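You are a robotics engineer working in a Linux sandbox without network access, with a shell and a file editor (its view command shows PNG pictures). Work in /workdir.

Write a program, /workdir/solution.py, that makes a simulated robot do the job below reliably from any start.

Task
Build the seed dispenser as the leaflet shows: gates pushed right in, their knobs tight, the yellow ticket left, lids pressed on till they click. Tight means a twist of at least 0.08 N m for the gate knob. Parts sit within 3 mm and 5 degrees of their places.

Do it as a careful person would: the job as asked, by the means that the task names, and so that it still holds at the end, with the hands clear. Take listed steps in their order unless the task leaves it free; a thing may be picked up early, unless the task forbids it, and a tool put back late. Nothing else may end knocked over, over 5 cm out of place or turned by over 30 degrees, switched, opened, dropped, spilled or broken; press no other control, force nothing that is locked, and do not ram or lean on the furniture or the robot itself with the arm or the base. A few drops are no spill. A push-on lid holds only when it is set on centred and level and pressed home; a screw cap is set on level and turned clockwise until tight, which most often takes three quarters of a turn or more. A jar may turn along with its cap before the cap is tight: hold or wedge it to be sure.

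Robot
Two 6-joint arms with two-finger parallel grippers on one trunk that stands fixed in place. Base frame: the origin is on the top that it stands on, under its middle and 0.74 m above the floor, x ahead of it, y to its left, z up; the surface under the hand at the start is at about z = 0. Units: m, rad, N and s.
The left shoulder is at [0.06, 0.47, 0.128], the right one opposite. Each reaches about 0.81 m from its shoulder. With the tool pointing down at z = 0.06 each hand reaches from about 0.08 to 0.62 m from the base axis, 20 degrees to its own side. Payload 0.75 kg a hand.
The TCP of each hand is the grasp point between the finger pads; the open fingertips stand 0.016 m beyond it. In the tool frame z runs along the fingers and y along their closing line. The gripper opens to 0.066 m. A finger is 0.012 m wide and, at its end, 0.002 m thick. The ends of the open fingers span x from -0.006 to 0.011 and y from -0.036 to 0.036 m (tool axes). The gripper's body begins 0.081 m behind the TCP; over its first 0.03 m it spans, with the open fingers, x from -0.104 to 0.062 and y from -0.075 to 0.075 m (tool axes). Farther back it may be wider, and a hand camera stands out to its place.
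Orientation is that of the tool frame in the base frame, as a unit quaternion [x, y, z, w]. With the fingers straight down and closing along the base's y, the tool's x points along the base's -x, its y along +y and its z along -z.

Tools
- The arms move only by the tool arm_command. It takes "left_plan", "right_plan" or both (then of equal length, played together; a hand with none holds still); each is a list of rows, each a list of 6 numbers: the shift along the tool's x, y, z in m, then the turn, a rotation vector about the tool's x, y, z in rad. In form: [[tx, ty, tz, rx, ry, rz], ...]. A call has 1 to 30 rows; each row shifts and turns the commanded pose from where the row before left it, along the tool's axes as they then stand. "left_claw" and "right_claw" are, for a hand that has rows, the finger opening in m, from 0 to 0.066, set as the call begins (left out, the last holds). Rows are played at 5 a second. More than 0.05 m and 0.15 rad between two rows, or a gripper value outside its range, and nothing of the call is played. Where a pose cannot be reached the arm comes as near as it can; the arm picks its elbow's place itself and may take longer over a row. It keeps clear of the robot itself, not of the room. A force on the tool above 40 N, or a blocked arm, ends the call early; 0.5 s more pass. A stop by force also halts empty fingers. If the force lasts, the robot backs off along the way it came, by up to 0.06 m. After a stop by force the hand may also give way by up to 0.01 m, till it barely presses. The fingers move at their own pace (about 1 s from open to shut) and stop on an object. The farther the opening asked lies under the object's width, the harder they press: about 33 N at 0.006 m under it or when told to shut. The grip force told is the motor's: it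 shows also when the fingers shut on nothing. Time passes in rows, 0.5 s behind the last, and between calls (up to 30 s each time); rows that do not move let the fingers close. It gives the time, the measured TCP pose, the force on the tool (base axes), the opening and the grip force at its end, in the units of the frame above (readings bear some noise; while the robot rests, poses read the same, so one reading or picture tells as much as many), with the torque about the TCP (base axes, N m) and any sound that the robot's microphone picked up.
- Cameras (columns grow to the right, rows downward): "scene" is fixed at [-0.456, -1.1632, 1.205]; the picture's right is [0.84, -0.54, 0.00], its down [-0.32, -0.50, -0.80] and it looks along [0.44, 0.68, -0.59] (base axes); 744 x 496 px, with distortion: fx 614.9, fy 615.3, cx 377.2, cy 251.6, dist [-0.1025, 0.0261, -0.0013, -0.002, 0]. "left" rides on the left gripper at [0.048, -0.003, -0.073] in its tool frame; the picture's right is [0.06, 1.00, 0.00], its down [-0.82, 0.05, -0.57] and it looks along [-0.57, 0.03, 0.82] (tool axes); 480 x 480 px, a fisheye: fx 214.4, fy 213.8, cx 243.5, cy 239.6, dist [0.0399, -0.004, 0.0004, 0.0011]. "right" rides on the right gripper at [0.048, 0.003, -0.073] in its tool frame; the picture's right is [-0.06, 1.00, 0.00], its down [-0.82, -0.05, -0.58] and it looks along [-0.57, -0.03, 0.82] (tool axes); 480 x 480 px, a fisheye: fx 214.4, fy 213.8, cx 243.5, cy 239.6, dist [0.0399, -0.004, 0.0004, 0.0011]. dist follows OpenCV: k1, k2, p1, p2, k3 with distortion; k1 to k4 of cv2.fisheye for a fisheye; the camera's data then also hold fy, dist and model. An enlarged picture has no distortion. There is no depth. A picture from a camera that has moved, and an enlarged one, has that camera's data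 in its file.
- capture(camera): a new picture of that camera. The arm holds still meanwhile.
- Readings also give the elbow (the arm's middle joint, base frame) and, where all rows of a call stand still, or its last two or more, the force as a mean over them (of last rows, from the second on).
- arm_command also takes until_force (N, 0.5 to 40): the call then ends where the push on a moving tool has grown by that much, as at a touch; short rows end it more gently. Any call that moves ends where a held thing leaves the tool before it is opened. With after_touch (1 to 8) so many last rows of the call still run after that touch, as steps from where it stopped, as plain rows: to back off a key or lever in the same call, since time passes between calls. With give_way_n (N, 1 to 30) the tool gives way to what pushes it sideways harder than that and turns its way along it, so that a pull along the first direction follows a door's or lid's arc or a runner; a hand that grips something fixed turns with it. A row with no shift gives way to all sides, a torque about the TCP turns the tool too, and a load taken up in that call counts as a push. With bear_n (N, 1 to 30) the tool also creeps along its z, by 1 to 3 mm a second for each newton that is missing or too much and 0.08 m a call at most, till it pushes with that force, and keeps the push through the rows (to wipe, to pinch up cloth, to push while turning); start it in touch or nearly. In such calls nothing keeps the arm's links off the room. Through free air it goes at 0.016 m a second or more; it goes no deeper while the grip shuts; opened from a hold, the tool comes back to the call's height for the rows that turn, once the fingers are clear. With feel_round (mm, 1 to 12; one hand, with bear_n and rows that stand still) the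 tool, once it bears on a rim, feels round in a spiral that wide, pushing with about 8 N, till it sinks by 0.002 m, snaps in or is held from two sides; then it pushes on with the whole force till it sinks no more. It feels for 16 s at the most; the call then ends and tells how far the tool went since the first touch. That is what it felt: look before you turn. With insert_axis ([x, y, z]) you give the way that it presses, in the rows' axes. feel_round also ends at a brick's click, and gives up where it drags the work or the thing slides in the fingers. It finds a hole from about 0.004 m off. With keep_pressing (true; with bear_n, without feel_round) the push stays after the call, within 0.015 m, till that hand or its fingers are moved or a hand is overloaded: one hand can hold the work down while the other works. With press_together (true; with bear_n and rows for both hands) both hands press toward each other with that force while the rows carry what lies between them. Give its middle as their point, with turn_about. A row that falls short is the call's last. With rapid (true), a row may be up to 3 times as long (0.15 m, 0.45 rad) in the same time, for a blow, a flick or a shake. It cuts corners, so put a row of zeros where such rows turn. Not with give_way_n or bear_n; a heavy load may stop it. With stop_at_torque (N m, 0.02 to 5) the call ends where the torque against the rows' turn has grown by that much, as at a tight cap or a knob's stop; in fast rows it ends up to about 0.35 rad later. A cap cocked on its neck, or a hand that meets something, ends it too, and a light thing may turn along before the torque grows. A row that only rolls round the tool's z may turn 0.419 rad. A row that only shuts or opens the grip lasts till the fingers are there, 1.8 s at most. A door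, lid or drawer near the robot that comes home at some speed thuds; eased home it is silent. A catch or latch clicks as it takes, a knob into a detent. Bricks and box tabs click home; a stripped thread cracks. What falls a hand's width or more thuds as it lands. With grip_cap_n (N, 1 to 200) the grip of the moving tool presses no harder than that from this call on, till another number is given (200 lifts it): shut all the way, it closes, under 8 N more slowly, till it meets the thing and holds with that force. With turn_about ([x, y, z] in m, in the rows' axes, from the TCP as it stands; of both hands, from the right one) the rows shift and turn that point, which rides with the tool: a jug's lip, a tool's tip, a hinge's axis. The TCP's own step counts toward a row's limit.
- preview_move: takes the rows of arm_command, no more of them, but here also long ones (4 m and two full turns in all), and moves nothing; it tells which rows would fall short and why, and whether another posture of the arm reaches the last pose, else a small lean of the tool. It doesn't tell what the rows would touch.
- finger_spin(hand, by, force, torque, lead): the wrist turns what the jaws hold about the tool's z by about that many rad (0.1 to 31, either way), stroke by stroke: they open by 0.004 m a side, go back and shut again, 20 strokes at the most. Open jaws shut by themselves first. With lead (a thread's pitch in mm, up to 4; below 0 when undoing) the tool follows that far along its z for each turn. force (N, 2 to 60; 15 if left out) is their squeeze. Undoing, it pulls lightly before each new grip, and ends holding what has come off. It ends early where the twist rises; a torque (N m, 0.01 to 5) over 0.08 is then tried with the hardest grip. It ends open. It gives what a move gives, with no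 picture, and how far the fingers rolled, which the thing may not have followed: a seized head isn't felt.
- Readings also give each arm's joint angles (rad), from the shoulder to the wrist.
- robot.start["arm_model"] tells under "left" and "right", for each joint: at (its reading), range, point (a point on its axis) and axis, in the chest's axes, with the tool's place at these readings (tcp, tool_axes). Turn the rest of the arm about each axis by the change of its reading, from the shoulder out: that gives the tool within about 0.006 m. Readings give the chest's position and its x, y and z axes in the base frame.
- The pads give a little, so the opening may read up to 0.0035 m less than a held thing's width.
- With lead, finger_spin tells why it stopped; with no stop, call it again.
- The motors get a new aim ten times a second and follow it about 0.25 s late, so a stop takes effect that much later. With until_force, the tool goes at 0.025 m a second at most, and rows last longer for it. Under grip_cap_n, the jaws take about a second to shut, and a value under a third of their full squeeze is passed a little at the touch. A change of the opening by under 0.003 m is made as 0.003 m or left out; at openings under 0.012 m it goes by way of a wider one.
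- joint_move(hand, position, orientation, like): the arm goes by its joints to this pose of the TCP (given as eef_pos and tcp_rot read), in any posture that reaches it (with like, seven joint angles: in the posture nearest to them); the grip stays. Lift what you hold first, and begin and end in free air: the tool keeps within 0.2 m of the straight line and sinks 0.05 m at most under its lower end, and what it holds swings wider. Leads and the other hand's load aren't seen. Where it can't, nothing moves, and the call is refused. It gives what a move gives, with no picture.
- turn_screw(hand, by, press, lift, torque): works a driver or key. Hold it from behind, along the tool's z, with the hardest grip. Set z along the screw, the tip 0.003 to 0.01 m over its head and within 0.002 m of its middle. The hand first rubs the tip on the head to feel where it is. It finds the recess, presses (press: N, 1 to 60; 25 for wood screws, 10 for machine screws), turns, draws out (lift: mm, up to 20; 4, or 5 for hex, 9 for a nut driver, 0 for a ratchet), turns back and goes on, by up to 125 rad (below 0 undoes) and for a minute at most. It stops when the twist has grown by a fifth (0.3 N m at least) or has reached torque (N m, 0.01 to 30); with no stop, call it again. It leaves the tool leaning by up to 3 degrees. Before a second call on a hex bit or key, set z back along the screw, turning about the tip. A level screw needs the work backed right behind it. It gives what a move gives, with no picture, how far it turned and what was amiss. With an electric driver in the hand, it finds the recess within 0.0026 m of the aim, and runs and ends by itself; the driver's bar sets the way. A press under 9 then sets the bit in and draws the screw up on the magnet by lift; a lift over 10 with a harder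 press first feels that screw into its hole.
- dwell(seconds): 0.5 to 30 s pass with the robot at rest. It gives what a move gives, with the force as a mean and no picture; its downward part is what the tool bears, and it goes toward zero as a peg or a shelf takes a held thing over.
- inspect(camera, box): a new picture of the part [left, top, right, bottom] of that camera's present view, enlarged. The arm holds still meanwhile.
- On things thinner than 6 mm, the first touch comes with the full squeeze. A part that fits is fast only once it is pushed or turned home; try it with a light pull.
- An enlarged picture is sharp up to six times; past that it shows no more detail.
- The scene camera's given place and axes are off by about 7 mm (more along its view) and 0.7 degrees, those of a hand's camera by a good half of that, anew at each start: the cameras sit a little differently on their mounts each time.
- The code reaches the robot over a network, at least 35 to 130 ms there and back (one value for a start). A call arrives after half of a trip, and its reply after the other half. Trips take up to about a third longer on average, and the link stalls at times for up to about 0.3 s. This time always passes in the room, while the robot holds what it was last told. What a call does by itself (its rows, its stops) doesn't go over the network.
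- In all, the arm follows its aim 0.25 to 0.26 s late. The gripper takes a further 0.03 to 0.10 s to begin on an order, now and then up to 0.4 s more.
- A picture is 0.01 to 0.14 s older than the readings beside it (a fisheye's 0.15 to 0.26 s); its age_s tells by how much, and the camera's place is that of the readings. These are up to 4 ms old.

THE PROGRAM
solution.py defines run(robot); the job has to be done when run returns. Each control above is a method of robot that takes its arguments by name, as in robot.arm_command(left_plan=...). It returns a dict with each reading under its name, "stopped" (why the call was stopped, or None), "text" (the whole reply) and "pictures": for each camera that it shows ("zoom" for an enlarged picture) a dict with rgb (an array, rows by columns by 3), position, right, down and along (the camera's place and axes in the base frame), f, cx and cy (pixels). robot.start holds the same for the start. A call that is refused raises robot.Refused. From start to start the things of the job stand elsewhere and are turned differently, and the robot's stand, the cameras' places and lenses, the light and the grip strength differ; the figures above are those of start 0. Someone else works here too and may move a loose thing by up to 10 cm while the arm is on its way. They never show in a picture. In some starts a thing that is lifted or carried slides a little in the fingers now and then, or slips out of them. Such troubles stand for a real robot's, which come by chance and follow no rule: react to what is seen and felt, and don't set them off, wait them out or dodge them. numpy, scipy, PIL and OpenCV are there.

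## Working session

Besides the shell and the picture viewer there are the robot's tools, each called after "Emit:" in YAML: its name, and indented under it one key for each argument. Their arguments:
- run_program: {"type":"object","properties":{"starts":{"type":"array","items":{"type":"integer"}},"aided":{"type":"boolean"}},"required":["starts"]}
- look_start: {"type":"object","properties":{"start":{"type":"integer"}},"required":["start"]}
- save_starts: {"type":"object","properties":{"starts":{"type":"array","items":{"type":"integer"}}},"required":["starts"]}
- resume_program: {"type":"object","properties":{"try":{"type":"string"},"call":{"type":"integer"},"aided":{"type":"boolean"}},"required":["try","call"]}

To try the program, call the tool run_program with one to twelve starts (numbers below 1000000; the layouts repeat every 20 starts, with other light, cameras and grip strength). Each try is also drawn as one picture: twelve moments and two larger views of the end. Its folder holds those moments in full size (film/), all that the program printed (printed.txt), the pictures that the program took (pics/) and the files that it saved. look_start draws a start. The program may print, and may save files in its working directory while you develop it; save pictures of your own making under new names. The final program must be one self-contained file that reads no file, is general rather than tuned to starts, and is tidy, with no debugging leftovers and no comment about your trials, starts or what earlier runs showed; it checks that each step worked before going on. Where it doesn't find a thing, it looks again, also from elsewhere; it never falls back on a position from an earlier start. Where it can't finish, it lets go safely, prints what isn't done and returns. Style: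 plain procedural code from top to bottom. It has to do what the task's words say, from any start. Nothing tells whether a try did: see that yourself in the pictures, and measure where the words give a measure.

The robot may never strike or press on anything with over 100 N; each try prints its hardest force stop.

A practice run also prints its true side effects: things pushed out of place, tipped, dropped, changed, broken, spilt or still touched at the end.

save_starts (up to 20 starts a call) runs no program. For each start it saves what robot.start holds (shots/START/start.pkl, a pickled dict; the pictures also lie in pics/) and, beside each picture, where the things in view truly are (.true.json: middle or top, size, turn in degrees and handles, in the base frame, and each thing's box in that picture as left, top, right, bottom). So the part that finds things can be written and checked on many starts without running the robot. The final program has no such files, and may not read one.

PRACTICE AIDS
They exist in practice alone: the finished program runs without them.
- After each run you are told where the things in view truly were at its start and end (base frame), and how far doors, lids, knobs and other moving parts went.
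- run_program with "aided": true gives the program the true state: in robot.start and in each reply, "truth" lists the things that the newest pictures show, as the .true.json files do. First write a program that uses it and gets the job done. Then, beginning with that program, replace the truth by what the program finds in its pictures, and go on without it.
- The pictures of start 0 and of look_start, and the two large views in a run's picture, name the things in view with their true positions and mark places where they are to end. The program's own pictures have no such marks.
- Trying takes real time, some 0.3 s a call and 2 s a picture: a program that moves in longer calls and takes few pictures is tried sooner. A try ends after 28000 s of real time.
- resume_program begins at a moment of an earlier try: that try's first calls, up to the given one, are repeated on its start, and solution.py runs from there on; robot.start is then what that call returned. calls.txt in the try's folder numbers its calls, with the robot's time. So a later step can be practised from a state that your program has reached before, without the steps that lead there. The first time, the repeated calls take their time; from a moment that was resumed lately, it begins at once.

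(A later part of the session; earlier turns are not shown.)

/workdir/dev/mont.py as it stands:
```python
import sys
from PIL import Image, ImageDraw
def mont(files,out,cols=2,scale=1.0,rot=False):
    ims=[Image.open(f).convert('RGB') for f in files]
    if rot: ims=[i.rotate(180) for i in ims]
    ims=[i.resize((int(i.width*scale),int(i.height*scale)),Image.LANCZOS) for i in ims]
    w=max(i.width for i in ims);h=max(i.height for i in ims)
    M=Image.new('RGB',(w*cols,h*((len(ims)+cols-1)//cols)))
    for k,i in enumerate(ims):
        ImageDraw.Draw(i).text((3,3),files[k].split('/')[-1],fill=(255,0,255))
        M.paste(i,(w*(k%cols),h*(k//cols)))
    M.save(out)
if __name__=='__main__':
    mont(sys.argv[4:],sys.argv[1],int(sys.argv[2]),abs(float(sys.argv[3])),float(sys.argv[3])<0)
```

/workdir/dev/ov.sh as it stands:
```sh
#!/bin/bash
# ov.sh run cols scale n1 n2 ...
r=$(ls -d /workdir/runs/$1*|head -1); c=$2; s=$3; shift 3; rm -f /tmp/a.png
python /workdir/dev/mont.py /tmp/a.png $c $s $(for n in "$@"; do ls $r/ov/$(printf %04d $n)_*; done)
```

```bash
cd /workdir && grep -v accept runs/018_start1/printed.txt | cut -c1-150 | sed 's/ M \[[^]]*\]//' | head -150
```

```text
[204 256s] CHECKPOINT holding grid call 204 real 54 cpu 0
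[205 260s]     mv go 124.2 aside [ 2.2 -0.   0. ] turn [ 1.   0.8 -0.4] F [6.3, -6.7, 1.7] e [ 0.2 -1.5  0.5 -0.  -0.2  0.6] op 46
[206 260s]   LOOK grid m=0.54 go 123.4 aside [ 2.4 -1.   0. ] turn [ 0.8  0.8 -0.4]
[207 262s]     mv go 130.9 aside [-1.2 -0.7  0. ] turn [0.3 0.4 0.1] F [4.7, -6.4, 1.5] e [ 0.  -1.5  0.6 -0.  -0.4  0.2] op 46.
[208 265s]     mv go 42.7 aside [-0.9 -0.1  0. ] turn [-0.1 -0.1  0.2] F [1.1, -0.4, 1.2] e [-0.1  0.3  0.4  0.  -0.4 -0.2] op 46
[211 271s]   LOOK grid m=0.64 go 41.3 aside [-1.7  1.3  0. ] turn [ 0.1 -1.   0.2]
[212 273s]     mv go 27.8 aside [0.2 0.4 0. ] turn [ 0.1 -0.1 -0.1] F [-1.5, 0.1, 1.1] e [-0.1  0.4  0.2  0.4 -0.3 -0.2] op 46.8
[213 274s]     mv go 23.3 aside [ 0.6 -0.3  0. ] turn [ 0.1  0.1 -0.1] F [0.1, 0.7, 2.2] e [ 0.   0.2  0.6  0.1 -0.6  0.1] op 46.8
[215 274s]   LOOK grid m=0.58 go 23.5 aside [ 0.6 -0.4  0. ] turn [ 0.  -0.1 -0.2]
[216 275s]     mv go 20.5 aside [0.2 0.1 0. ] turn [-0.1 -0.1 -0.2] F [0.5, -0.7, 2.5] e [ 0.   0.3  0.5  0.1 -0.6  0.2] op 46.8
[217 276s]     mv go 18.6 aside [ 0.5 -0.4  0. ] turn [-0.1 -0.2 -0.3] F [0.9, -0.8, 1.2] e [ 0.1  0.2  0.7  0.  -0.6  0.3] op 46.
[218 276s]     mv go 15.3 aside [-0.  -0.1  0. ] turn [-0.1 -0.1 -0.2] F [1.2, 0.2, 1.2] e [ 0.1  0.2  0.6  0.  -0.5  0.3] op 46.
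[219 277s]     mv go 13.5 aside [-0.7  0.8  0. ] turn [-0.1 -0.  -0.2] F [1.1, -0.3, 1.4] e [ 0.1  0.3  0.3 -0.  -0.4  0.3] op 46.
[220 278s]     mv go 10.9 aside [-0.5  1.1  0. ] turn [0.1 0.1 0. ] F [-2.0, 2.5, 0.2] e [ 0.1  0.3  0.   0.  -0.5  0.1] op 46.8
[221 278s]     mv go 8.6 aside [-0.7  1.2  0. ] turn [0.3 0.3 0.1] F [-3.5, 3.4, -0.1] e [ 0.1  0.3 -0.3 -0.  -0.3  0.1] op 46.8
[221 278s] ENTER grid True go 8.6 aside [-0.7  1.2  0. ] turn [0.3 0.3 0.1]
[222 280s]     mv go 2.5 aside [ 1.5 -1.4  0. ] turn [-0.2 -0.4  0.1] F [-0.2, 0.6, 2.0] e [ 0.1  0.3  0.3  0.2 -0.6 -0.1] op 46.
[223 281s]     mv go 1.2 aside [ 1.6 -1.3  0. ] turn [-0.1 -0.4  0.2] F [-1.2, 2.2, 4.9] e [ 0.1  0.4  0.4  0.3 -0.7 -0.2] op 46.
[224 281s]     mv go 1.1 aside [ 1.4 -1.1  0. ] turn [ 0.1 -0.3  0.1] F [-3.2, 2.7, -0.1] e [-0.  -0.   0.1  0.  -0.2  0.1] op
[229 285s]   LOOK grid m=0.55 go 1.0 aside [ 1.1 -0.8  0. ] turn [ 0.4 -1.2  0.1]
[229 285s] CHECKPOINT done call 229 real 86 cpu 2
[229 285s] STEP bracket 0
[230 292s] GRASP left bracket grip [ 0.  0. 24.] yaw 0 tilt 10 [251. 308.  -0.   0.   0. -25.]
[240 304s]   opening 52.6 grip 32.7
[242 306s]   in hand [-0.5 -0.1 -1.6 -0.2 -0.4 -0.1]
[242 306s] CHECKPOINT holding bracket call 242 real 103 cpu 3
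[243 311s]     mv go 45.3 aside [-0.3  2.5  0. ] turn [ 0.3  0.3 -0.1] F [-4.7, 4.7, -5.2] e [ 0.2  0.1 -0.7 -0.1  0.1  0.3] o
[246 317s]   LOOK bracket m=0.68 go 44.5 aside [0.1 1.2 0. ] turn [ 0.4  0.7 -0.2]
[247 318s]     mv go 39.2 aside [ 0.9 -1.1  0. ] turn [-0.   0.2 -0. ] F [5.9, -7.4, -1.5] e [ 0.3 -1.5  0.1 -0.3 -0.2  0.4] op 52
[248 319s]     mv go 35.8 aside [-0.3 -0.4  0. ] turn [ 0.   0.3 -0. ] F [7.0, -6.6, -1.4] e [ 0.2 -1.6  0.1 -0.3 -0.1  0.4] op 52
[250 319s]   LOOK bracket m=0.68 go 35.8 aside [ 0.1 -0.2  0. ] turn [ 0.   0.4 -0.1]
[251 320s]     mv go 33.3 aside [-0.   0.2  0. ] turn [ 0.   0.3 -0.1] F [5.5, -7.5, -0.8] e [ 0.3 -1.6 -0.  -0.4 -0.   0.5] op 
[252 321s]     mv go 33.4 aside [-0.   0.2  0. ] turn [-0.   0.3 -0.1] F [3.6, -4.7, -1.3] e [ 0.3 -1.6  0.2 -0.5 -0.3  0.6] op 52
[253 322s]     mv go 31.1 aside [ 0.2 -0.2  0. ] turn [-0.2  0.2  0. ] F [5.7, -5.5, -1.7] e [ 0.3 -1.5  0.3 -0.5 -0.4  0.5] op 52
[254 322s]     mv go 28.5 aside [0.2 0.7 0. ] turn [0.2 0.  0.1] F [5.3, -6.4, -0.8] e [ 0.2 -1.6  0.5 -0.2 -0.6  0.4] op 52.6
[255 323s]     mv go 24.7 aside [ 0.2 -0.5  0. ] turn [ 0.1 -0.1  0.1] F [-0.9, 1.3, -1.1] e [ 0.2  0.1  0.1 -0.1 -0.1  0.3] o
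[256 324s]     mv go 22.9 aside [-0.1  0.1  0. ] turn [ 0.2 -0.1  0.1] F [5.5, -5.1, -1.1] e [ 0.2 -1.1  0.1 -0.  -0.1  0.3] op 5
[256 324s] ENTER bracket True go 22.9 aside [-0.1  0.1  0. ] turn [ 0.2 -0.1  0.1]
[257 326s]     mv go 2.0 aside [0.2 0.1 0. ] turn [-0.1 -0.   0.1] F [0.2, 0.3, 0.9] e [ 0.1  0.1  0.4  0.1 -0.4  0.3] op 52.6
[258 328s]     mv go 1.3 aside [ 0.9 -0.6  0. ] turn [-0.5 -0.8  0. ] F [-0.6, -0.2, 16.7] e [-0.   1.   0.8  0.4 -0.8  0.2] op 5
[259 329s]     mv go 1.4 aside [ 1.  -0.7  0. ] turn [-0.5 -0.8 -0.1] F [-3.1, 1.8, 1.0] e [-0.  -0.   0.   0.   0.   0.1] op 
[264 333s]   LOOK bracket m=0.65 go 1.3 aside [0.8 0.3 0. ] turn [ 0.1 -0.6 -0.1]
[264 333s] CHECKPOINT done bracket 0 call 264 real 135 cpu 5
[264 333s] STEP spout -1
[265 338s] GRASP right spout 2 grip [ 0.  0. 57.] yaw 0 tilt 0 [ 374. -148.    0.    0.   -0.   -8.]
[275 352s]   opening 47.9 grip 33.0
[277 354s]   in hand [-0.5  0.  -1.7  0.  -0.  -0.1]
[277 354s] PUT right spout 2 [165.  50.   0.   0.   0.  30.]
[279 359s]   in hand [-0.5  0.  -1.6  0.  -0.  -0.1]
[288 372s] GRASP left spout 2 grip [ 0.  0. 58.] yaw -90 tilt 20 [166.  51.   0.   0.  -0.  30.]
[299 385s]   opening 47.9 grip 33.3
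[301 387s]   in hand [ 1.4  0.  -0.7  0.2 -0.3 -0.1]
[301 387s] CHECKPOINT holding spout 2 call 301 real 180 cpu 8
[302 392s]     mv go 55.1 aside [-0.6  4.1  0. ] turn [0.6 0.  0. ] F [-6.4, 4.6, -2.8] e [ 0.1  0.4 -0.7  0.4 -0.2  0.1] op 47.
[305 397s]   LOOK spout 2 m=0.65 go 54.9 aside [-0.8  2.2  0. ] turn [ 0.6 -0.1 -0.2]
[306 398s]     mv go 51.2 aside [ 0.6 -1.5  0. ] turn [-0.  -0.3 -0.1] F [7.3, -6.8, 2.8] e [-0.2 -1.3  0.4  0.5 -0.5 -0.2] op 47
[307 399s]     mv go 43.5 aside [-0.8 -0.   0. ] turn [ 0.1 -0.1 -0.1] F [7.3, -6.8, 1.0] e [-0.2 -1.3  0.2  0.5 -0.4 -0.2] op 4
[309 399s]   LOOK spout 2 m=0.63 go 43.5 aside [-0.6 -0.1  0. ] turn [-0.  -0.1 -0.1]
[310 400s]     mv go 42.1 aside [-0.4 -0.   0. ] turn [-0.  -0.2 -0.1] F [6.8, -6.8, 1.2] e [-0.3 -1.2  0.1  0.5 -0.3 -0.2] op 47.
[311 401s]     mv go 41.9 aside [ 1.1 -0.4  0. ] turn [-0.2 -0.4 -0.1] F [5.3, -5.8, 1.6] e [-0.2 -1.2  0.4  0.5 -0.4 -0.2] op 4
[312 402s]     mv go 36.0 aside [0.  0.1 0. ] turn [-0.  -0.2  0. ] F [7.4, -6.9, 1.4] e [-0.2 -1.3  0.2  0.6 -0.3 -0.3] op 47.9
[313 403s]     mv go 36.2 aside [-0.   0.2  0. ] turn [-0.  -0.2  0. ] F [4.7, -5.3, 1.0] e [-0.2 -1.3  0.1  0.6 -0.3 -0.2] op 4
[314 403s]     mv go 34.5 aside [ 0.2 -0.3  0. ] turn [-0.2 -0.2  0.2] F [6.2, -7.3, 2.2] e [-0.1 -1.2  0.2  0.5 -0.2 -0.3] op 47
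[315 404s]     mv go 32.5 aside [-0.  -0.5  0. ] turn [-0.2 -0.2  0. ] F [6.8, -6.4, 1.7] e [-0.1 -1.3  0.4  0.4 -0.3 -0.2] op 4
[315 404s] ENTER spout 2 True go 32.5 aside [-0.  -0.5  0. ] turn [-0.2 -0.2  0. ]
[316 406s]     mv go 2.7 aside [-0.5  0.3  0. ] turn [-0.5  0.  -0.2] F [5.2, -5.6, 0.8] e [-0.  -0.8 -0.  -0.  -0.1  0.3] op 47
[317 408s]     mv go 0.9 aside [-0.6 -1.1  0. ] turn [-1.1 -0.2 -0. ] F [5.2, -4.6, 5.0] e [-0.  -0.3  0.  -0.3 -0.   0.1] op 47
[318 409s]     mv go 1.0 aside [-0.4 -1.2  0. ] turn [-1.2 -0.3 -0. ] F [0.8, -0.1, 2.8] e [-0.   0.1 -0.1  0.   0.2  0. ] op 47
[323 413s]   LOOK spout 2 m=0.66 go 0.6 aside [-0.6 -0.2  0. ] turn [-0.1 -0.3 -0.2]
[323 413s] CHECKPOINT done spout -1 call 323 real 211 cpu 11
[323 413s] STEP spout 1
[324 418s] GRASP right spout 1 grip [ 0.  0. 58.] yaw 90 tilt 10 [368. -49.   0.   0.  -0.   9.]
[334 430s]   opening 47.9 grip 32.9
[336 432s]   in hand [-0.3 -0.  -2.6  0.   0.1 -0.2]
[336 432s] PUT right spout 1 [315.  -0.   0.   0.   0. -30.]
[338 435s]   in hand [-0.3 -0.  -2.6  0.1  0.1 -0.2]
[347 448s] GRASP left spout 1 grip [ 0.  0. 58.] yaw 0 tilt 10 [315.  -1.  -0.   0.  -0. -30.]
[357 461s]   opening 47.9 grip 32.9
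[359 463s]   in hand [-0.3  0.  -1.2 -0.1  0.1  0. ]
[359 463s] CHECKPOINT holding spout 1 call 359 real 255 cpu 13
[360 468s]     mv go 56.2 aside [-1.9  2.   0. ] turn [0.1 0.3 0.2] F [-3.6, 4.8, -3.3] e [ 0.1  0.3 -0.5 -0.2 -0.2 -0.1] op 4
[363 474s]   LOOK spout 1 m=0.67 go 56.2 aside [-1.6  2.3  0. ] turn [0.1 0.4 0.3]
[364 476s]     mv go 50.6 aside [ 1.3 -0.3  0. ] turn [-0.3 -0.2  0.2] F [2.0, -0.9, 1.4] e [ 0.3  0.3  0.1 -0.4 -0.1 -0.1] op 47
[365 477s]     mv go 43.7 aside [-0.1 -0.   0. ] turn [ 0.  -0.  -0.2] F [5.7, -5.5, 1.0] e [ 0.2 -1.1  0.1 -0.3 -0.2  0.2] op 47.9
[367 477s]   LOOK spout 1 m=0.65 go 44.0 aside [ 0.1 -0.1  0. ] turn [-0.  -0.1 -0.1]
[368 479s]     mv go 43.5 aside [-0.1 -0.8  0. ] turn [-0.  -0.2 -0.3] F [5.9, -5.0, 1.1] e [ 0.1 -1.1  0.4 -0.2 -0.4  0.3] op 47
[369 479s]     mv go 39.2 aside [-1.   0.2  0. ] turn [ 0.  -0.1 -0.4] F [5.6, -6.5, 1.4] e [-0.1 -1.   0.1 -0.2 -0.2  0.4] op 4
[370 480s]     mv go 38.2 aside [-0.5 -0.3  0. ] turn [-0.3 -0.1 -0.1] F [0.4, -1.1, 0.8] e [-0.   0.3 -0.4 -0.2  0.   0.1] op 4
[371 481s]     mv go 38.2 aside [-0.4 -0.3  0. ] turn [-0.3 -0.1  0.1] F [0.8, -0.7, 0.9] e [-0.1  0.3  0.2 -0.3 -0.4  0. ] op 47
[372 482s]     mv go 33.4 aside [ 0.1 -0.3  0. ] turn [-0.3 -0.1 -0. ] F [1.6, -1.8, 1.0] e [-0.   0.3  0.  -0.5 -0.1  0.1] op 4
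[373 482s]     mv go 31.2 aside [0.  0.1 0. ] turn [-0.2 -0.1 -0.1] F [2.2, -2.8, 1.7] e [-0.1  0.3 -0.1 -0.4 -0.   0.1] op 47.9
[373 482s] ENTER spout 1 True go 31.2 aside [0.  0.1 0. ] turn [-0.2 -0.1 -0.1]
[374 485s]     mv go 3.5 aside [1.1 0.  0. ] turn [-0.1 -0.4 -0. ] F [0.3, -0.1, 2.6] e [-0.1  0.5  0.2 -0.2 -0.2  0.1] op 47.9
[375 486s]     mv go 0.4 aside [ 1.9 -1.   0. ] turn [-0.2 -0.7 -0.1] F [0.6, -1.7, 12.9] e [-0.2  0.6  0.7 -0.1 -0.6  0.2] op 47
[376 487s]     mv go 0.4 aside [ 2.  -0.9  0. ] turn [-0.2 -0.7 -0.1] F [1.3, -1.3, 3.7] e [ 0. -0.  0.  0.  0.  0.] op 47.9
[381 491s]   LOOK spout 1 m=0.63 go 0.2 aside [1.1 0.4 0. ] turn [ 0.2 -0.3 -0. ]
[381 491s] CHECKPOINT done spout 1 call 381 real 289 cpu 16
[381 491s] STEP gate -1
[382 498s] GRASP left gate 1 grip [-36.   0.  12.] yaw 0 tilt 10 [276. 139.   0.  -0.   0. -15.]
[392 509s]   opening 14.9 grip 33.4
[394 511s]   in hand [ 0.5  0.1 -1.   0.1 -0.1 -0.1]
[394 511s] CHECKPOINT holding gate 1 call 394 real 305 cpu 17
[395 514s]     mv go 86.2 aside [0.  1.6 0.3] turn [ 0.  -0.1 -0. ] F [-2.0, 5.5, -2.4] e [-0.1  0.4 -0.6  0.2  0.2 -0.2] op 1
[398 520s]   LOOK gate 1 m=0.62 go 85.5 aside [0.  0.6 0.2] turn [ 0.  -0.  -0.1]
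[399 522s]     mv go 79.2 aside [ 0.   0.6 -0.1] turn [ 0.1 -0.  -0.1] F [-2.6, 5.0, -1.9] e [-0.3  0.5 -0.8  0.4  0.2 -0.4] op
[400 523s]     mv go 73.8 aside [0.  0.3 0.7] turn [ 0.  -0.1 -0.1] F [-2.0, 5.5, -1.5] e [-0.3  0.6 -0.8  0.4  0.2 -0.3] op 14
[402 523s]   LOOK gate 1 m=0.60 go 74.6 aside [0.  0.1 0.6] turn [ 0.1 -0.  -0.2]
[403 525s]     mv go 70.8 aside [ 0.  -0.2 -0. ] turn [ 0.1 -0.  -0.2] F [-2.8, 5.1, -3.1] e [-0.3  0.5 -0.6  0.4 -0.  -0.3] op
[404 526s]     mv go 70.1 aside [ 0.  -0.3 -0.8] turn [ 0.2 -0.  -0.2] F [-2.7, 4.5, -1.8] e [-0.5  0.4 -0.6  0.4 -0.  -0.4] o
[405 527s]     mv go 66.4 aside [0.  0.6 0.1] turn [ 0.1 -0.1 -0.2] F [-2.5, 5.3, -1.7] e [-0.4  0.5 -0.8  0.5  0.2 -0.4] op 14
[406 527s]     mv go 65.7 aside [ 0.  -0.3  0.1] turn [ 0.1  0.  -0.2] F [-3.0, 6.0, -1.9] e [-0.5  0.5 -0.7  0.4  0.2 -0.4] o
[407 528s]     mv go 65.0 aside [ 0.  -0.2 -0.3] turn [ 0.2  0.1 -0.4] F [-3.8, 4.5, -2.3] e [-0.7  0.6 -0.8  0.4  0.1 -0.4] op 
[408 529s]     mv go 64.3 aside [ 0.  -1.8 -0.3] turn [ 0.1  0.3 -0.2] F [-5.8, 5.1, -2.4] e [-1.1  0.4 -0.6  0.1 -0.1 -0.8] op
[408 529s] ENTER gate 1 False go 64.3 aside [ 0.  -1.8 -0.3] turn [ 0.1  0.3 -0.2]
[409 530s]     mv go 64.3 aside [ 0.  -1.6 -0.2] turn [0.1 0.2 0.1] F [0.7, -0.2, -0.1] e [-0.1 -0.  -0.   0.1 -0.  -0.4] op 14.9
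[411 530s]   LOOK gate 1 m=0.60 go 64.4 aside [ 0.  -1.3 -0.4] turn [0.1 0.1 0.1]
[412 533s]     mv go 85.9 aside [ 0.  -0.3 -0.7] turn [ 0.4  0.  -0.1] F [3.0, -6.8, 0.1] e [-0.2 -1.2  0.5  0.1 -0.6 -0.3] op 14
[414 533s]   LOOK gate 1 m=0.62 go 85.6 aside [ 0.   0.3 -0.6] turn [ 0.4  0.1 -0.1]
[415 535s]     mv go 79.1 aside [ 0.   1.  -1.4] turn [ 0.  -0.2 -0.2] F [-2.2, 5.2, -1.6] e [-0.4  0.3 -0.4  0.4 -0.1 -0.5] o
[416 535s]     mv go 74.1 aside [ 0.   1.1 -0.1] turn [ 0.1 -0.2 -0.1] F [-2.3, 5.7, -1.8] e [-0.4  0.5 -0.7  0.5  0.1 -0.6] o
[418 535s]   LOOK gate 1 m=0.61 go 75.0 aside [ 0.   0.5 -0.2] turn [ 0.1 -0.2 -0.2]
[419 537s]     mv go 71.2 aside [ 0.  -0.3 -0.4] turn [ 0.1 -0.2 -0.3] F [-2.3, 4.6, -1.8] e [-0.4  0.5 -0.7  0.5  0.2 -0.5] op 1
[420 538s]     mv go 68.8 aside [0.  0.  0.2] turn [ 0.1 -0.3 -0.3] F [-2.2, 5.9, -2.8] e [-0.4  0.5 -0.7  0.6  0.1 -0.5] op 14.9
[421 539s]     mv go 67.8 aside [ 0.   0.4 -0.6] turn [ 0.1 -0.2 -0.3] F [-2.4, 5.1, -1.9] e [-0.5  0.5 -0.8  0.7  0.2 -0.6] op
[422 540s]     mv go 65.0 aside [ 0.  -0.4 -0.2] turn [ 0.  -0.2 -0.3] F [-3.3, 5.7, -1.3] e [-0.6  0.5 -0.8  0.6  0.2 -0.5] o
[423 540s]     mv go 64.9 aside [ 0.  -0.5 -0.1] turn [-0.1  0.4 -0.1] F [-3.7, 5.2, -0.9] e [-0.6  0.4 -0.5  0.1 -0.1 -0.5] op
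[424 541s]     mv go 65.1 aside [ 0.  -0.7 -0.5] turn [-0.   0.5 -0.3] F [-5.5, 5.8, -1.5] e [-1.   0.5 -0.8 -0.2 -0.1 -0.7] op
[424 541s] ENTER gate 1 False go 65.1 aside [ 0.  -0.7 -0.5] turn [-0.   0.5 -0.3]
[425 542s]     mv go 65.5 aside [ 0.  -0.5 -0.9] turn [ 0.1  0.5 -0.1] F [1.5, -3.1, 0.2] e [-0.1 -0.  -0.1  0.1 -0.  -0.3] op 1
[427 542s]   LOOK gate 1 m=0.62 go 65.0 aside [ 0.  -0.4 -0.6] turn [ 0.   0.4 -0.1]
[428 545s]     mv go 86.1 aside [ 0.  -0.3  0. ] turn [ 0.3  0.1 -0. ] F [3.4, -6.2, 0.7] e [-0.2 -1.2  0.4  0.2 -0.7 -0.2] op 14.
[430 545s]   LOOK gate 1 m=0.64 go 85.9 aside [ 0.   0.  -0.4] turn [0.4 0.2 0. ]
[431 547s]     mv go 79.8 aside [ 0.   1.3 -1. ] turn [ 0.1 -0.1  0.1] F [-1.4, 2.4, -1.0] e [-0.5  0.3 -0.3  0.3 -0.5 -0.7] op 1
[432 548s]     mv go 73.4 aside [ 0.   0.  -0.5] turn [ 0.  -0.2  0. ] F [-3.1, 5.8, -0.8] e [-0.4  0.4 -0.6  0.5 -0.  -0.6] op 
[434 548s]   LOOK gate 1 m=0.61 go 74.2 aside [ 0.  -0.2 -0.5] turn [ 0.  -0.1 -0. ]
[435 549s]     mv go 71.2 aside [ 0.   0.1 -0.3] turn [ 0.  -0.1  0. ] F [-3.2, 6.1, -2.7] e [-0.4  0.4 -0.6  0.5 -0.  -0.7] o
[436 550s]     mv go 69.4 aside [ 0.  -0.6  0. ] turn [ 0.1 -0.2 -0.1] F [-2.3, 5.3, -1.9] e [-0.5  0.3 -0.5  0.6 -0.1 -0.7] o
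[437 551s]     mv go 66.8 aside [ 0.  -0.3  0. ] turn [ 0.  -0.2 -0. ] F [-2.7, 6.3, -2.2] e [-0.5  0.3 -0.3  0.6 -0.3 -0.7] o
[438 552s]     mv go 65.3 aside [ 0.   0.4 -0.1] turn [ 0.  -0.1 -0. ] F [-1.8, 4.1, -0.8] e [-0.5  0.3 -0.4  0.5 -0.3 -0.7] op 
[439 552s]     mv go 65.0 aside [ 0.  -0.  -0.9] turn [ 0.1 -0.1 -0.2] F [-3.2, 5.8, -2.4] e [-0.7  0.5 -0.7  0.5 -0.  -0.8] op
[440 553s]     mv go 65.0 aside [ 0.  -1.3 -0.2] turn [ 0.1  0.2 -0.1] F [-5.9, 6.5, -1.5] e [-1.1  0.5 -0.7  0.3 -0.2 -1.2] op
[440 553s] ENTER gate 1 False go 65.0 aside [ 0.  -1.3 -0.2] turn [ 0.1  0.2 -0.1]
[441 554s]     mv go 65.1 aside [ 0.  -1.3 -0.1] turn [ 0.1  0.1 -0. ] F [0.7, -1.0, 1.3] e [-0.1 -0.  -0.   0.1  0.  -0.2] op 14
[443 554s]   LOOK gate 1 m=0.62 go 64.9 aside [ 0.  -1.1 -0. ] turn [ 0.1  0.  -0. ]
[444 557s]     mv go 85.8 aside [ 0.   0.1 -0.1] turn [ 0.4 -0.3  0. ] F [3.3, -6.7, 0.7] e [-0.3 -1.1  0.3  0.4 -0.5 -0.3] op 14
[446 557s]   LOOK gate 1 m=0.66 go 85.3 aside [ 0.   0.2 -0. ] turn [ 0.4 -0.2  0.1]
[447 559s]     mv go 80.1 aside [ 0.   2.1 -0.6] turn [0.2 0.1 0.1] F [-2.0, 5.2, -2.7] e [-0.5  0.4 -0.4  0.5 -0.5 -0.7] op 14.9
[448 560s]     mv go 73.2 aside [ 0.  -0.4 -0.5] turn [-0. -0.  0.] F [-2.1, 6.0, -2.6] e [-0.4  0.5 -0.7  0.5  0.1 -0.7] op 1
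[450 560s]   LOOK gate 1 m=0.61 go 74.1 aside [ 0.  -0.2 -0.3] turn [ 0. -0.  0.]
[451 562s]     mv go 71.6 aside [ 0.  -0.1 -0. ] turn [-0.1  0.  -0. ] F [-3.1, 5.1, -1.8] e [-0.4  0.6 -0.9  0.5  0.2 -0.7] op
```

```bash
cd /workdir && grep -E "^\[(323|381|411) " runs/018_start1/printed.txt | cut -c1-150; dev/ov.sh 018 2 1.6 161 162 163 159
```

```text
[323 413s]   accept #57 l foot m=0.55 n=817 d [-0.  -0.4 -0.4  0.1 -0.   0.1] sd [0.7 0.6 0.4 0.2 0.2 0.2]
[323 413s]   accept #58 l bracket m=0.57 n=481 d [-0.  -0.4 -0.2 -0.1  0.   0.1] sd [0.3 0.3 0.4 0.2 0.2 0.2]
[323 413s]   accept #59 r foot m=0.53 n=1889 d [-0.3  0.2 -0.1 -0.  -0.1 -0.1] sd [0.3 0.3 0.3 0.1 0.1 0.1]
[323 413s]   accept #60 r bracket m=0.61 n=705 d [-0.3  0.4 -0.1  0.  -0.1 -0.1] sd [0.2 0.2 0.2 0.1 0.2 0.1]
[323 413s]   accept #61 l spout 2 m=0.59 n=590 d [-0.6  0.5 -1.2  0.9  0.3 -0.5] sd [1.5 1.5 1.5 1.2 1.2 1.2]
[323 413s]   accept #62 r spout 2 m=0.66 n=647 d [ 0.3  0.6  0.7  0.4 -0.2  0.3] sd [0.7 0.9 0.7 0.6 0.7 0.6]
[323 413s]   LOOK spout 2 m=0.66 go 0.6 aside [-0.6 -0.2  0. ] turn [-0.1 -0.3 -0.2]
[323 413s] CHECKPOINT done spout -1 call 323 real 211 cpu 11
[323 413s] STEP spout 1
[381 491s]   accept #83 l foot m=0.61 n=2304 d [ 0.4 -0.2  0.2  0.   0.1  0.1] sd [0.3 0.4 0.3 0.1 0.1 0.1]
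[381 491s]   accept #84 l bracket m=0.62 n=1064 d [ 0.4 -0.3  0.1 -0.2  0.1  0. ] sd [0.2 0.2 0.2 0.1 0.1 0.1]
[381 491s]   accept #85 r foot m=0.50 n=2296 d [ 0.2 -0.   0.1 -0.   0.  -0. ] sd [0.3 0.3 0.2 0.1 0.1 0.1]
[381 491s]   accept #86 r bracket m=0.59 n=1045 d [ 0.2  0.   0.2  0.  -0.  -0.1] sd [0.2 0.2 0.2 0.1 0.1 0.1]
[381 491s]   accept #87 l spout 1 m=0.63 n=697 d [-1.2  1.2  0.1  0.3  0.6  0. ] sd [1.5 1.5 1.5 1.2 1.2 1.2]
[381 491s]   accept #88 r spout 1 m=0.57 n=514 d [ 0.   0.1 -0.3  0.3 -0.3  0.1] sd [0.5 0.6 0.5 0.6 0.4 0.4]
[381 491s]   LOOK spout 1 m=0.63 go 0.2 aside [1.1 0.4 0. ] turn [ 0.2 -0.3 -0. ]
[381 491s] CHECKPOINT done spout 1 call 381 real 289 cpu 16
[381 491s] STEP gate -1
[411 530s]   accept #104 l foot m=0.58 n=1035 d [-0.6 -0.2  0.4  0.1  0.2  0.1] sd [0.3 0.3 0.3 0.1 0.1 0.1]
[411 530s]   accept #105 l spout 2 m=0.67 n=329 d [ 0.2 -0.3  0.2  0.   0.1  0.1] sd [0.3 0.2 0.2 0.2 0.1 0.2]
[411 530s]   accept #106 r foot m=0.54 n=1613 d [ 0.1 -0.   0.3  0.2  0.1  0.1] sd [0.4 0.4 0.2 0.1 0.1 0.1]
[411 530s]   accept #107 r spout 2 m=0.67 n=512 d [ 0.4 -0.2  0.   0.1  0.   0. ] sd [0.3 0.3 0.2 0.1 0.1 0.2]
[411 530s]   accept #108 l gate 1 m=0.57 n=174 d [ 0.  -0.  -0.1 -0.1  0.   0. ] sd [0.2 0.1 0.1 0.2 0.1 0.2]
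[411 530s]   accept #109 r gate 1 m=0.60 n=228 d [-0.1 -0.1  0.1  0.2 -0.2 -0.1] sd [0.3 0.3 0.2 0.2 0.1 0.2]
[411 530s]   LOOK gate 1 m=0.60 go 64.4 aside [ 0.  -1.3 -0.4] turn [0.1 0.1 0.1]
```

View /tmp/a.png

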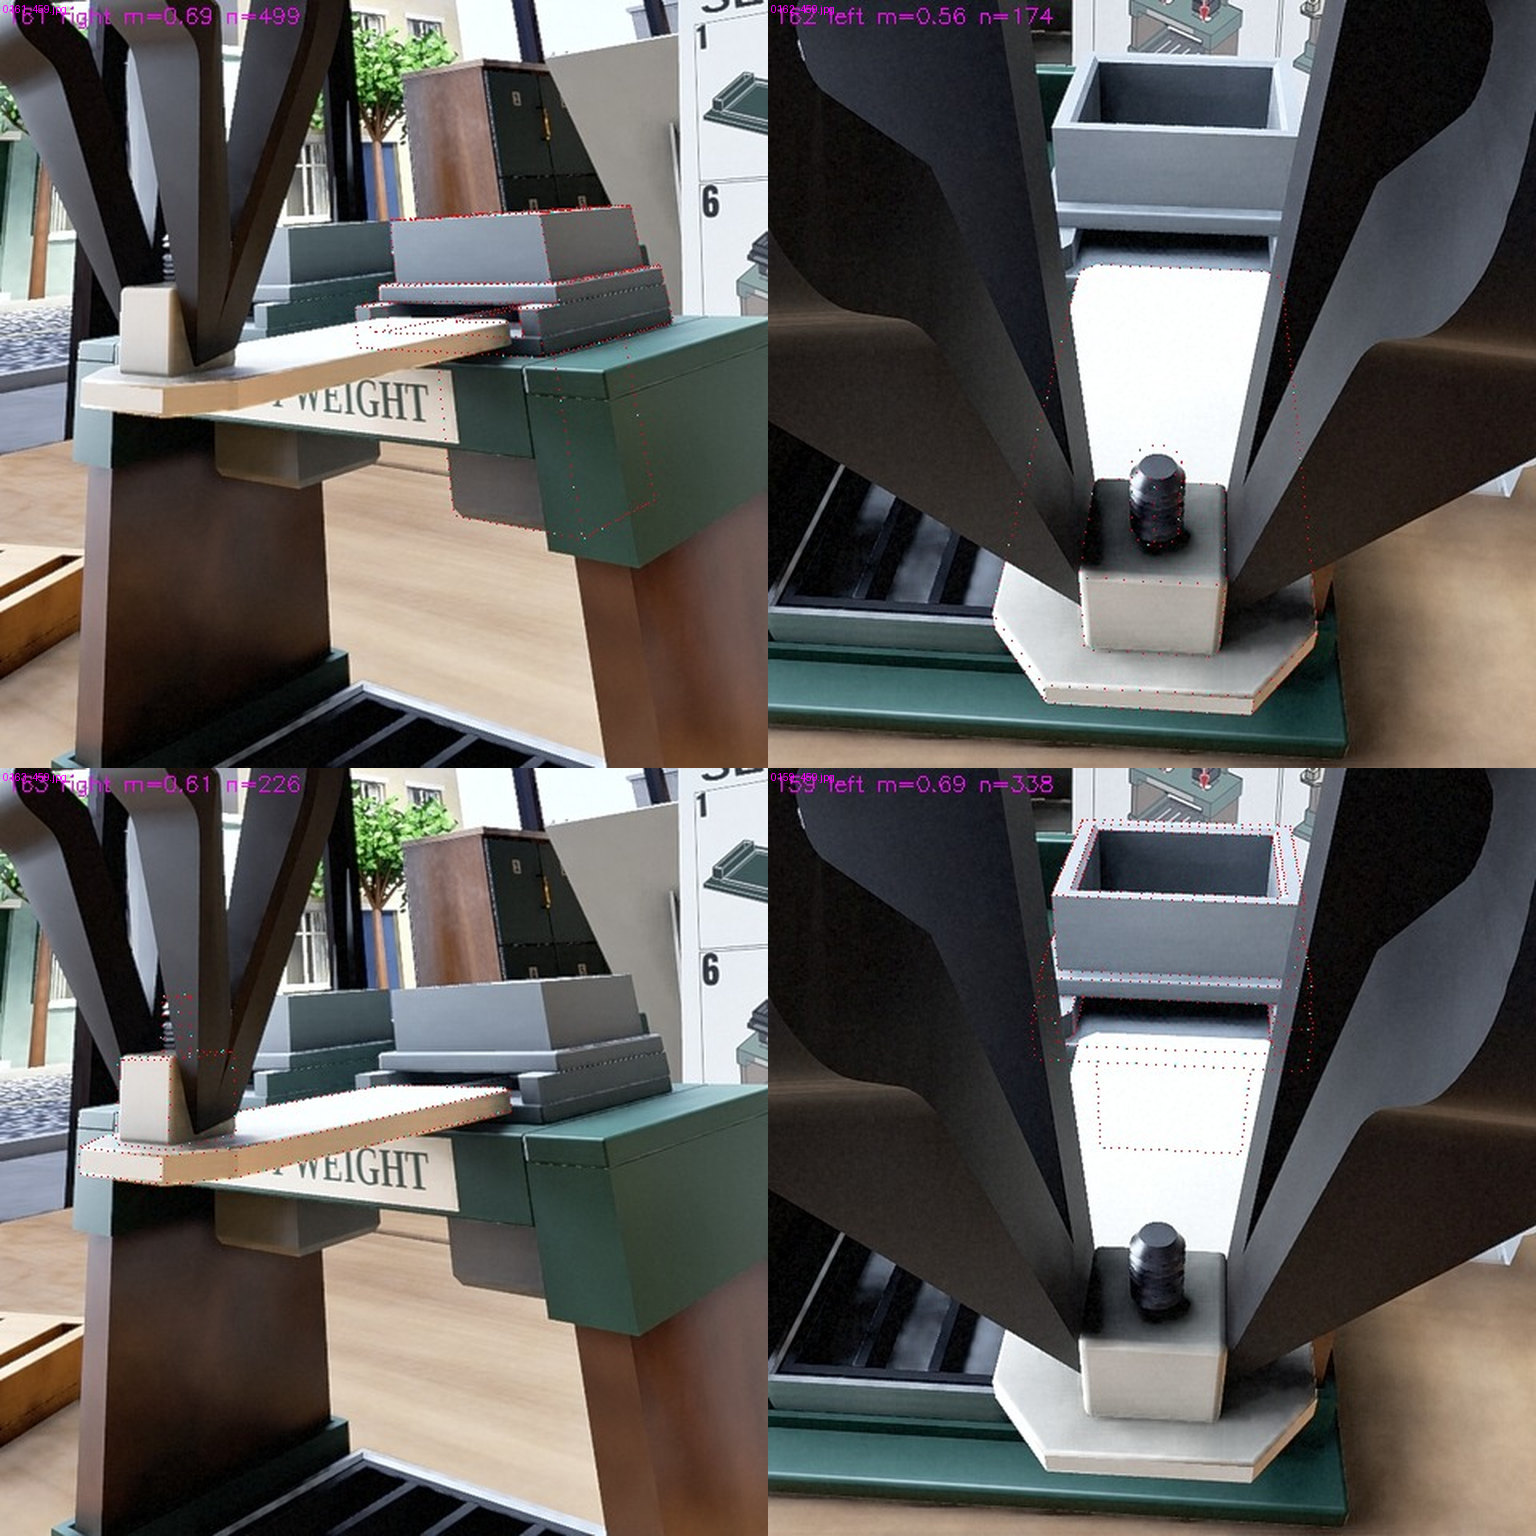

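```bash
cd /workdir && cat dev/pfit.py dev/models0.py dev/u6.py; dev/ov.sh 018 2 1.6 60 86 84 58
```

```text
from tools import *; from models0 import *; from edge import *
import pickle
def pfit(name,obs,fixed=(),iters=((3,2),(2,1.5),(2,1),(1.2,1),(1,.7),(.8,.5),(.7,.5),(.7,.3)),save=True):
    par=dict(PAR[name]);keys=[k for k in par if k not in fixed]
    for width,damp in iters:
        m=model(name,par,1.5);src=m['source']
        def pts(pp):
            s,c=solids(name,pp);ev=[np.array(x,float)*MM for x in s+c]
            return np.array([ev[k][i]*(1-t)+ev[k][j]*t for k,i,j,t in src])
        dP=np.array([(pts({**par,k:par[k]+.01})-m['points'])/.01 for k in keys]).reshape(len(keys),len(src),3)
        n=len(keys)+6*len(obs);H=np.zeros((n,n));g=np.zeros(n);ms=[]
        for o,(v,T) in enumerate(obs):
            s=sight(v,m,T)
            st,of=edges_along(v,s['uv'],s['normal'],9);val=st*np.exp(-.5*(of/width)**2);b=val.argmax(1);r=of[np.arange(len(b)),b];w=val.max(1)*s['weight']/width**2*min(1,100/len(b))
            J=np.zeros((len(b),n));J[:,:len(keys)]=np.einsum('knd,nd->nk',dP[:,s['index']],s['J'][:,:3]);J[:,len(keys)+6*o:][:,:6]=s['J']
            H+=J.T@(J*w[:,None]);g+=J.T@(w*r);ms.append((st*np.exp(-.5*of**2)).max(1).mean())
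        H+=np.diag(np.r_[np.ones(len(keys))/damp**2,np.tile([1/.005**2]*3+[1/.02**2]*3,len(obs))])
        d=np.linalg.solve(H,g);sd=np.sqrt(np.diag(np.linalg.inv(H)))
        for i,k in enumerate(keys): par[k]+=d[i]
        for o in range(len(obs)): obs[o][1]=obs[o][1]@twist(d[len(keys)+6*o:][:6])
    print(name,' '.join('%s=%.1f%s'%(k,par[k],'?' if sd[i]>.2 else '') for i,k in enumerate(keys)),np.round(ms,2))
    PAR[name]=par
    if save:
        allp=json.load(open('/workdir/dev/par.json')) if os.path.exists('/workdir/dev/par.json') else {}
        allp[name]=par;json.dump(allp,open('/workdir/dev/par.json','w'))
    return obs
def init(name,files,W,reach=0.035,turn=8):
    obs=[];m=model(name)
    for f in files:
        v=prepare(load(f));v['eye']=v['C'];scene=v['rgb'].shape[1]>480
        c=spread((3,3,6),(.6,.6,2)) if scene else spread((3,3,6),(3,3,2))
        r=max([fit([v],m,T,c) for T in sweep(v,m,W,reach,turn,most=3)],key=lambda r:r['match']);r=fit([v],m,r['pose'],c*.3);obs.append([v,inv(v['C'])@r['pose']])
    return obs
from geom import *
from types import SimpleNamespace as NS
def foot(p):
    return [slab(0,0,140,200,0,p.h)]+frame(p.sx,p.sy,p.so,p.sw,p.si,p.sj,p.h,36,p.bv)+frame(p.sx,-p.sy,p.so,p.sw,p.si,p.sj,p.h,36,p.bv)+frame(p.rx,0,p.ro,p.rw,p.ri,p.rj,p.h,p.rh),[]
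def panel(p): return [slab(0,0,90,12,0,112)],[]
def pan(p): return frame(0,0,100,140,p.i,p.j,0,18)+[slab(0,0,100,140,0,p.f)],[]
def grid(p): return frame(0,0,93,133,p.i,p.j,0,13)+[slab(0,k*p.pitch,93,p.b,0,p.bh) for k in(-2,-1,0,1,2)],[]
def bracket(p):
    s=[box(-49,p.h0,-94,94,p.d0,p.d1),box(p.h1,49,-94,94,p.d0,p.d1),box(-49,49,-p.y0,p.y0,p.d0,p.d1)]
    for k in(-1,1): s+=[box(-49,49,k*p.y1,k*94,p.d0,p.d1),box(-49,49,k*p.e,k*94,0,p.d1)]
    return s+[box(p.l0,p.l1,-p.ly,p.ly,p.d1,48)],[]
def spout(p):
    s=frame(0,0,p.t,p.t,p.h,p.h,0,p.z1)+frame(0,0,p.c,p.c,p.ci,p.ci,p.z4,64,p.bv)+frame(0,0,56,56,p.h,p.h,p.z3,p.z4)
    s+=frame(0,0,56,56,p.h,p.h,p.z1,p.z2)+[box(-38,-28,-28,28,p.z1,p.z2),box(p.stop,28,-28,28,p.z2,p.z3)]
    for k in(-1,1): s+=[prism([(-38,k*28),(-38,k*p.m),(p.mx,k*p.g),(28,k*p.g),(28,k*28)],p.z2,p.z3)]
    return s,[]
def gate(p):
    o=[(-49,-p.a),(-49,p.a),(p.ax,20),(p.bx,20),(49,p.b),(49,-p.b),(p.bx,-20),(p.ax,-20)]
    return [prism(o,0,p.t),slab(p.px,0,p.pw,p.pv,p.t,p.ph),prism([(p.px+p.r*np.cos(a),p.r*np.sin(a)) for a in np.arange(6)*np.pi/3],p.ph,27)],[]
def hopper(p):
    x0=p.x1-p.L
    s=frame(p.kx,0,p.ko,p.kw,p.ki,p.kj,p.kz0,p.kz1,p.kb)+[slab(p.kx,0,p.ko,p.kw,p.kz0,p.kz0+2)]
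    for k in(-1,1):
        for m in(-1,1):
            s+=[[(p.cx+m*a,k*y,z) for a,z in[(p.g,p.cz0),(p.go,p.cz0),(p.go,p.cz1),(p.go-p.ct,p.cz1),(p.g,p.cz2)] for y in(p.cy,p.W/2-p.w)]]
    c=frame(p.x1-p.L/2,0,p.L,p.W,p.L-2*p.w,p.W-2*p.w,p.zb,115)+frame(0,0,p.n,p.n,p.n-2*p.w,p.n-2*p.w,0,p.zn)
    return s,c
def pane(p): return [slab(0,0,p.t,51,0,62)],[]
def ticket(p): return [slab(0,0,p.t,43,0,45)],[]
def lid(p): return [slab(0,0,p.a,p.b,p.z0,p.z1),slab(0,0,p.pa,p.pb,0,p.z0),slab(0,0,p.ha,p.hb,p.z1,p.z2)],[]
def knob(p): return [prism([(p.r*np.cos(a),p.r*np.sin(a)) for a in np.arange(12)*np.pi/6],0,p.h)],[]
def prack(p): return frame(0,0,p.a,p.b,91,61,0,p.h)+[slab(0,0,p.a,35,0,p.h)],[]
def rack(p): return [slab(0,0,p.a,p.b,0,p.h)],[]
PAR=dict(foot=dict(bv=1,h=12,sx=0,sy=84,so=100,sw=22,si=92,sj=14,rx=0,ro=109,rw=149,ri=103,rj=143,rh=17),panel={},pan=dict(i=95,j=135,f=2),grid=dict(i=85,j=125,pitch=21,b=4,bh=13),
 bracket=dict(h0=-18,h1=20,y0=21,y1=59,d0=14,d1=32,e=74,l0=40,l1=45,ly=60),
 spout=dict(t=36,h=30,z1=34,z2=38,z3=44,z4=49,c=50,cy=50,bv=1,ci=43,cj=43,stop=25,m=24,mx=-32,g=21),
 gate=dict(a=10,ax=-39,bx=45,b=17,t=4,px=-35,pw=16,pv=16,ph=17,r=3),
 hopper=dict(x1=37,L=74,W=58,w=2,kx=-43,ko=10,kw=51,ki=4.3,kj=44.5,kz0=94,kz1=107,kb=1,cx=-26,g=2.1,go=4.6,ct=1,cz0=40,cz1=105,cz2=102,cy=23,zb=36,n=41,zn=15),
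 pane=dict(t=3),ticket=dict(t=3),lid=dict(a=78,b=58,z0=6,z1=10,pa=70,pb=52,ha=34,hb=8,z2=24),knob=dict(r=13,h=20),prack=dict(a=110,b=80,h=20),rack=dict(a=150,b=65,h=16))
import os,json
if os.path.exists('/workdir/dev/par.json'):
    for k,v in json.load(open('/workdir/dev/par.json')).items(): PAR[k].update(v)
def solids(n,par=None): return globals()[n](NS(**(par or PAR[n])))
def model(n,par=None,spacing=2.0):
    s,c=solids(n,par); return build_model(s,c,spacing)
def prack(p): return [slab(0,0,p.a,p.b,0,p.h),slab(0,24,90,p.t,6,118),slab(0,-24,90,p.t,6,118)],[]
def finger(p,s,o):
    def sec(z,xa,xb,ya,yb): return [(x,s*(o/2+y),z) for x in(xa,xb) for y in(ya,yb)]
    return sec(16,p.x0,p.x1,0,p.t)+sec(-36,p.X0,p.X1,p.Y0,p.Y1)
def fingers(p,o): return [finger(p,1,o),finger(p,-1,o)],[]
def f66(p): return fingers(p,66)
def f45(p): return fingers(p,45)
def f25(p): return fingers(p,25)
PAR['prack']=dict(a=104,b=76,h=24,t=12)
from pfit import *
exec(open('/workdir/src/c_kin.py').read())
from scipy.optimize import least_squares
E='/workdir/runs/007_start1/pics/'
st=pickle.load(open('/workdir/shots/1/start.pkl','rb'));M=inv(tool_at('right',read_joints(st,'right')))@load(E+'000_right.png')['C']
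Z=[prepare(load(E+f)) for f in('096_zoom.png','102_zoom.png','107_zoom.png')];O=(66,45,25)
T=inv(M)@pose(0,.002,0)@twist(np.r_[0,0,0,-.36,0,-.5]*DEG)
P=dict(A=[9.6,0,16],B=[-1.3,0,16],C=[2.3,2.1,-.3],D=[9.3,1,16],b=[-20.4,5.4,-36],a=[20,5,-20],d=[18,12,-10],c=[10,5,-20],e=[-10,5,-30])
obs={('B','b'):[(15,480),(83,480),(154,480)],('D','d'):[(0,181),(0,202),(0,224)],('A','a'):[(0,213),(0,258),(80,260)],('C','c'):[(0,279),(0,349),(79,362)],('C','e'):[(0,428),(53,480),(125,480)]}
def X(p,s,o): return np.array([p[0],s*(o/2+p[1]),p[2]])*MM
for (u,v),px in obs.items():
    def res(x):
        r=[]
        for z,o,uv in zip(Z,O,px):
            a,b=[proj(z,carry(T,X(p,-1,o))) for p in(P[u],[x[0],x[1],P[v][2]])];d=(b-a)/np.linalg.norm(b-a);w=np.array(uv)-a;r.append(d[0]*w[1]-d[1]*w[0])
        return r
    s=least_squares(res,P[v][:2]);P[v][:2]=s.x;print(v,s.x,s.fun)
segs=[('A','B')]+list(obs);free=[(k,i) for k in P for i in range(3) if not(k.islower() and i==2) and (k,i) not in(('A',1),('B',1),('A',2),('B',2),('D',2))]
def mod(P,o):
    t=np.linspace(.06,.97,24)[:,None];pts=[];tan=[]
    for s in(-1,1):
        for u,v in segs:
            a,b=X(P[u],s,o),X(P[v],s,o);pts.append(a+(b-a)*t);tan.append(np.tile((b-a)/np.linalg.norm(b-a),(24,1)))
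    return dict(points=np.vstack(pts),tangents=np.vstack(tan),opaque=np.zeros((0,4,4)))
for width in (4,3,2,1.5,1,1,.8,.8):
    A=[];b=[];Wt=[]
    for v,o in zip(Z,O):
        m=mod(P,o);s=sight(v,m,T)
        stn,off=edges_along(v,s['uv'],s['normal'],12);sc=stn*np.exp(-.5*(off/width)**2);k=sc.argmax(1);r=np.arange(len(k));Jp=[]
        for q,i in free:
            P2={k:list(x) for k,x in P.items()};P2[q][i]+=.01;Jp.append(((mod(P2,o)['points']-m['points'])[s['index']]*s['J'][:,:3]).sum(1)*100)
        A.append(np.c_[np.array(Jp).T,s['J']*[.001,.001,.001,.01,.01,.01]]);b.append(off[r,k]);Wt.append(sc[r,k])
    A=np.vstack(A);b=np.concatenate(b);Wt=np.concatenate(Wt);x=np.linalg.solve(A.T@(A*Wt[:,None])+np.eye(A.shape[1])*3,A.T@(b*Wt))
    for (q,i),d in zip(free,x): P[q][i]+=d
    T=T@twist(x[-6:]*[.001,.001,.001,.01,.01,.01])
print(Wt.mean(),{k:np.round(v,2).tolist() for k,v in P.items()},untwist(M@T)*[1e3,1e3,1e3,57,57,57])
sheet([overlay(v,[(mod(P,o),T)],1,crop=False) for v,o in zip(Z,O)],'/tmp/a.png',3,480)
```

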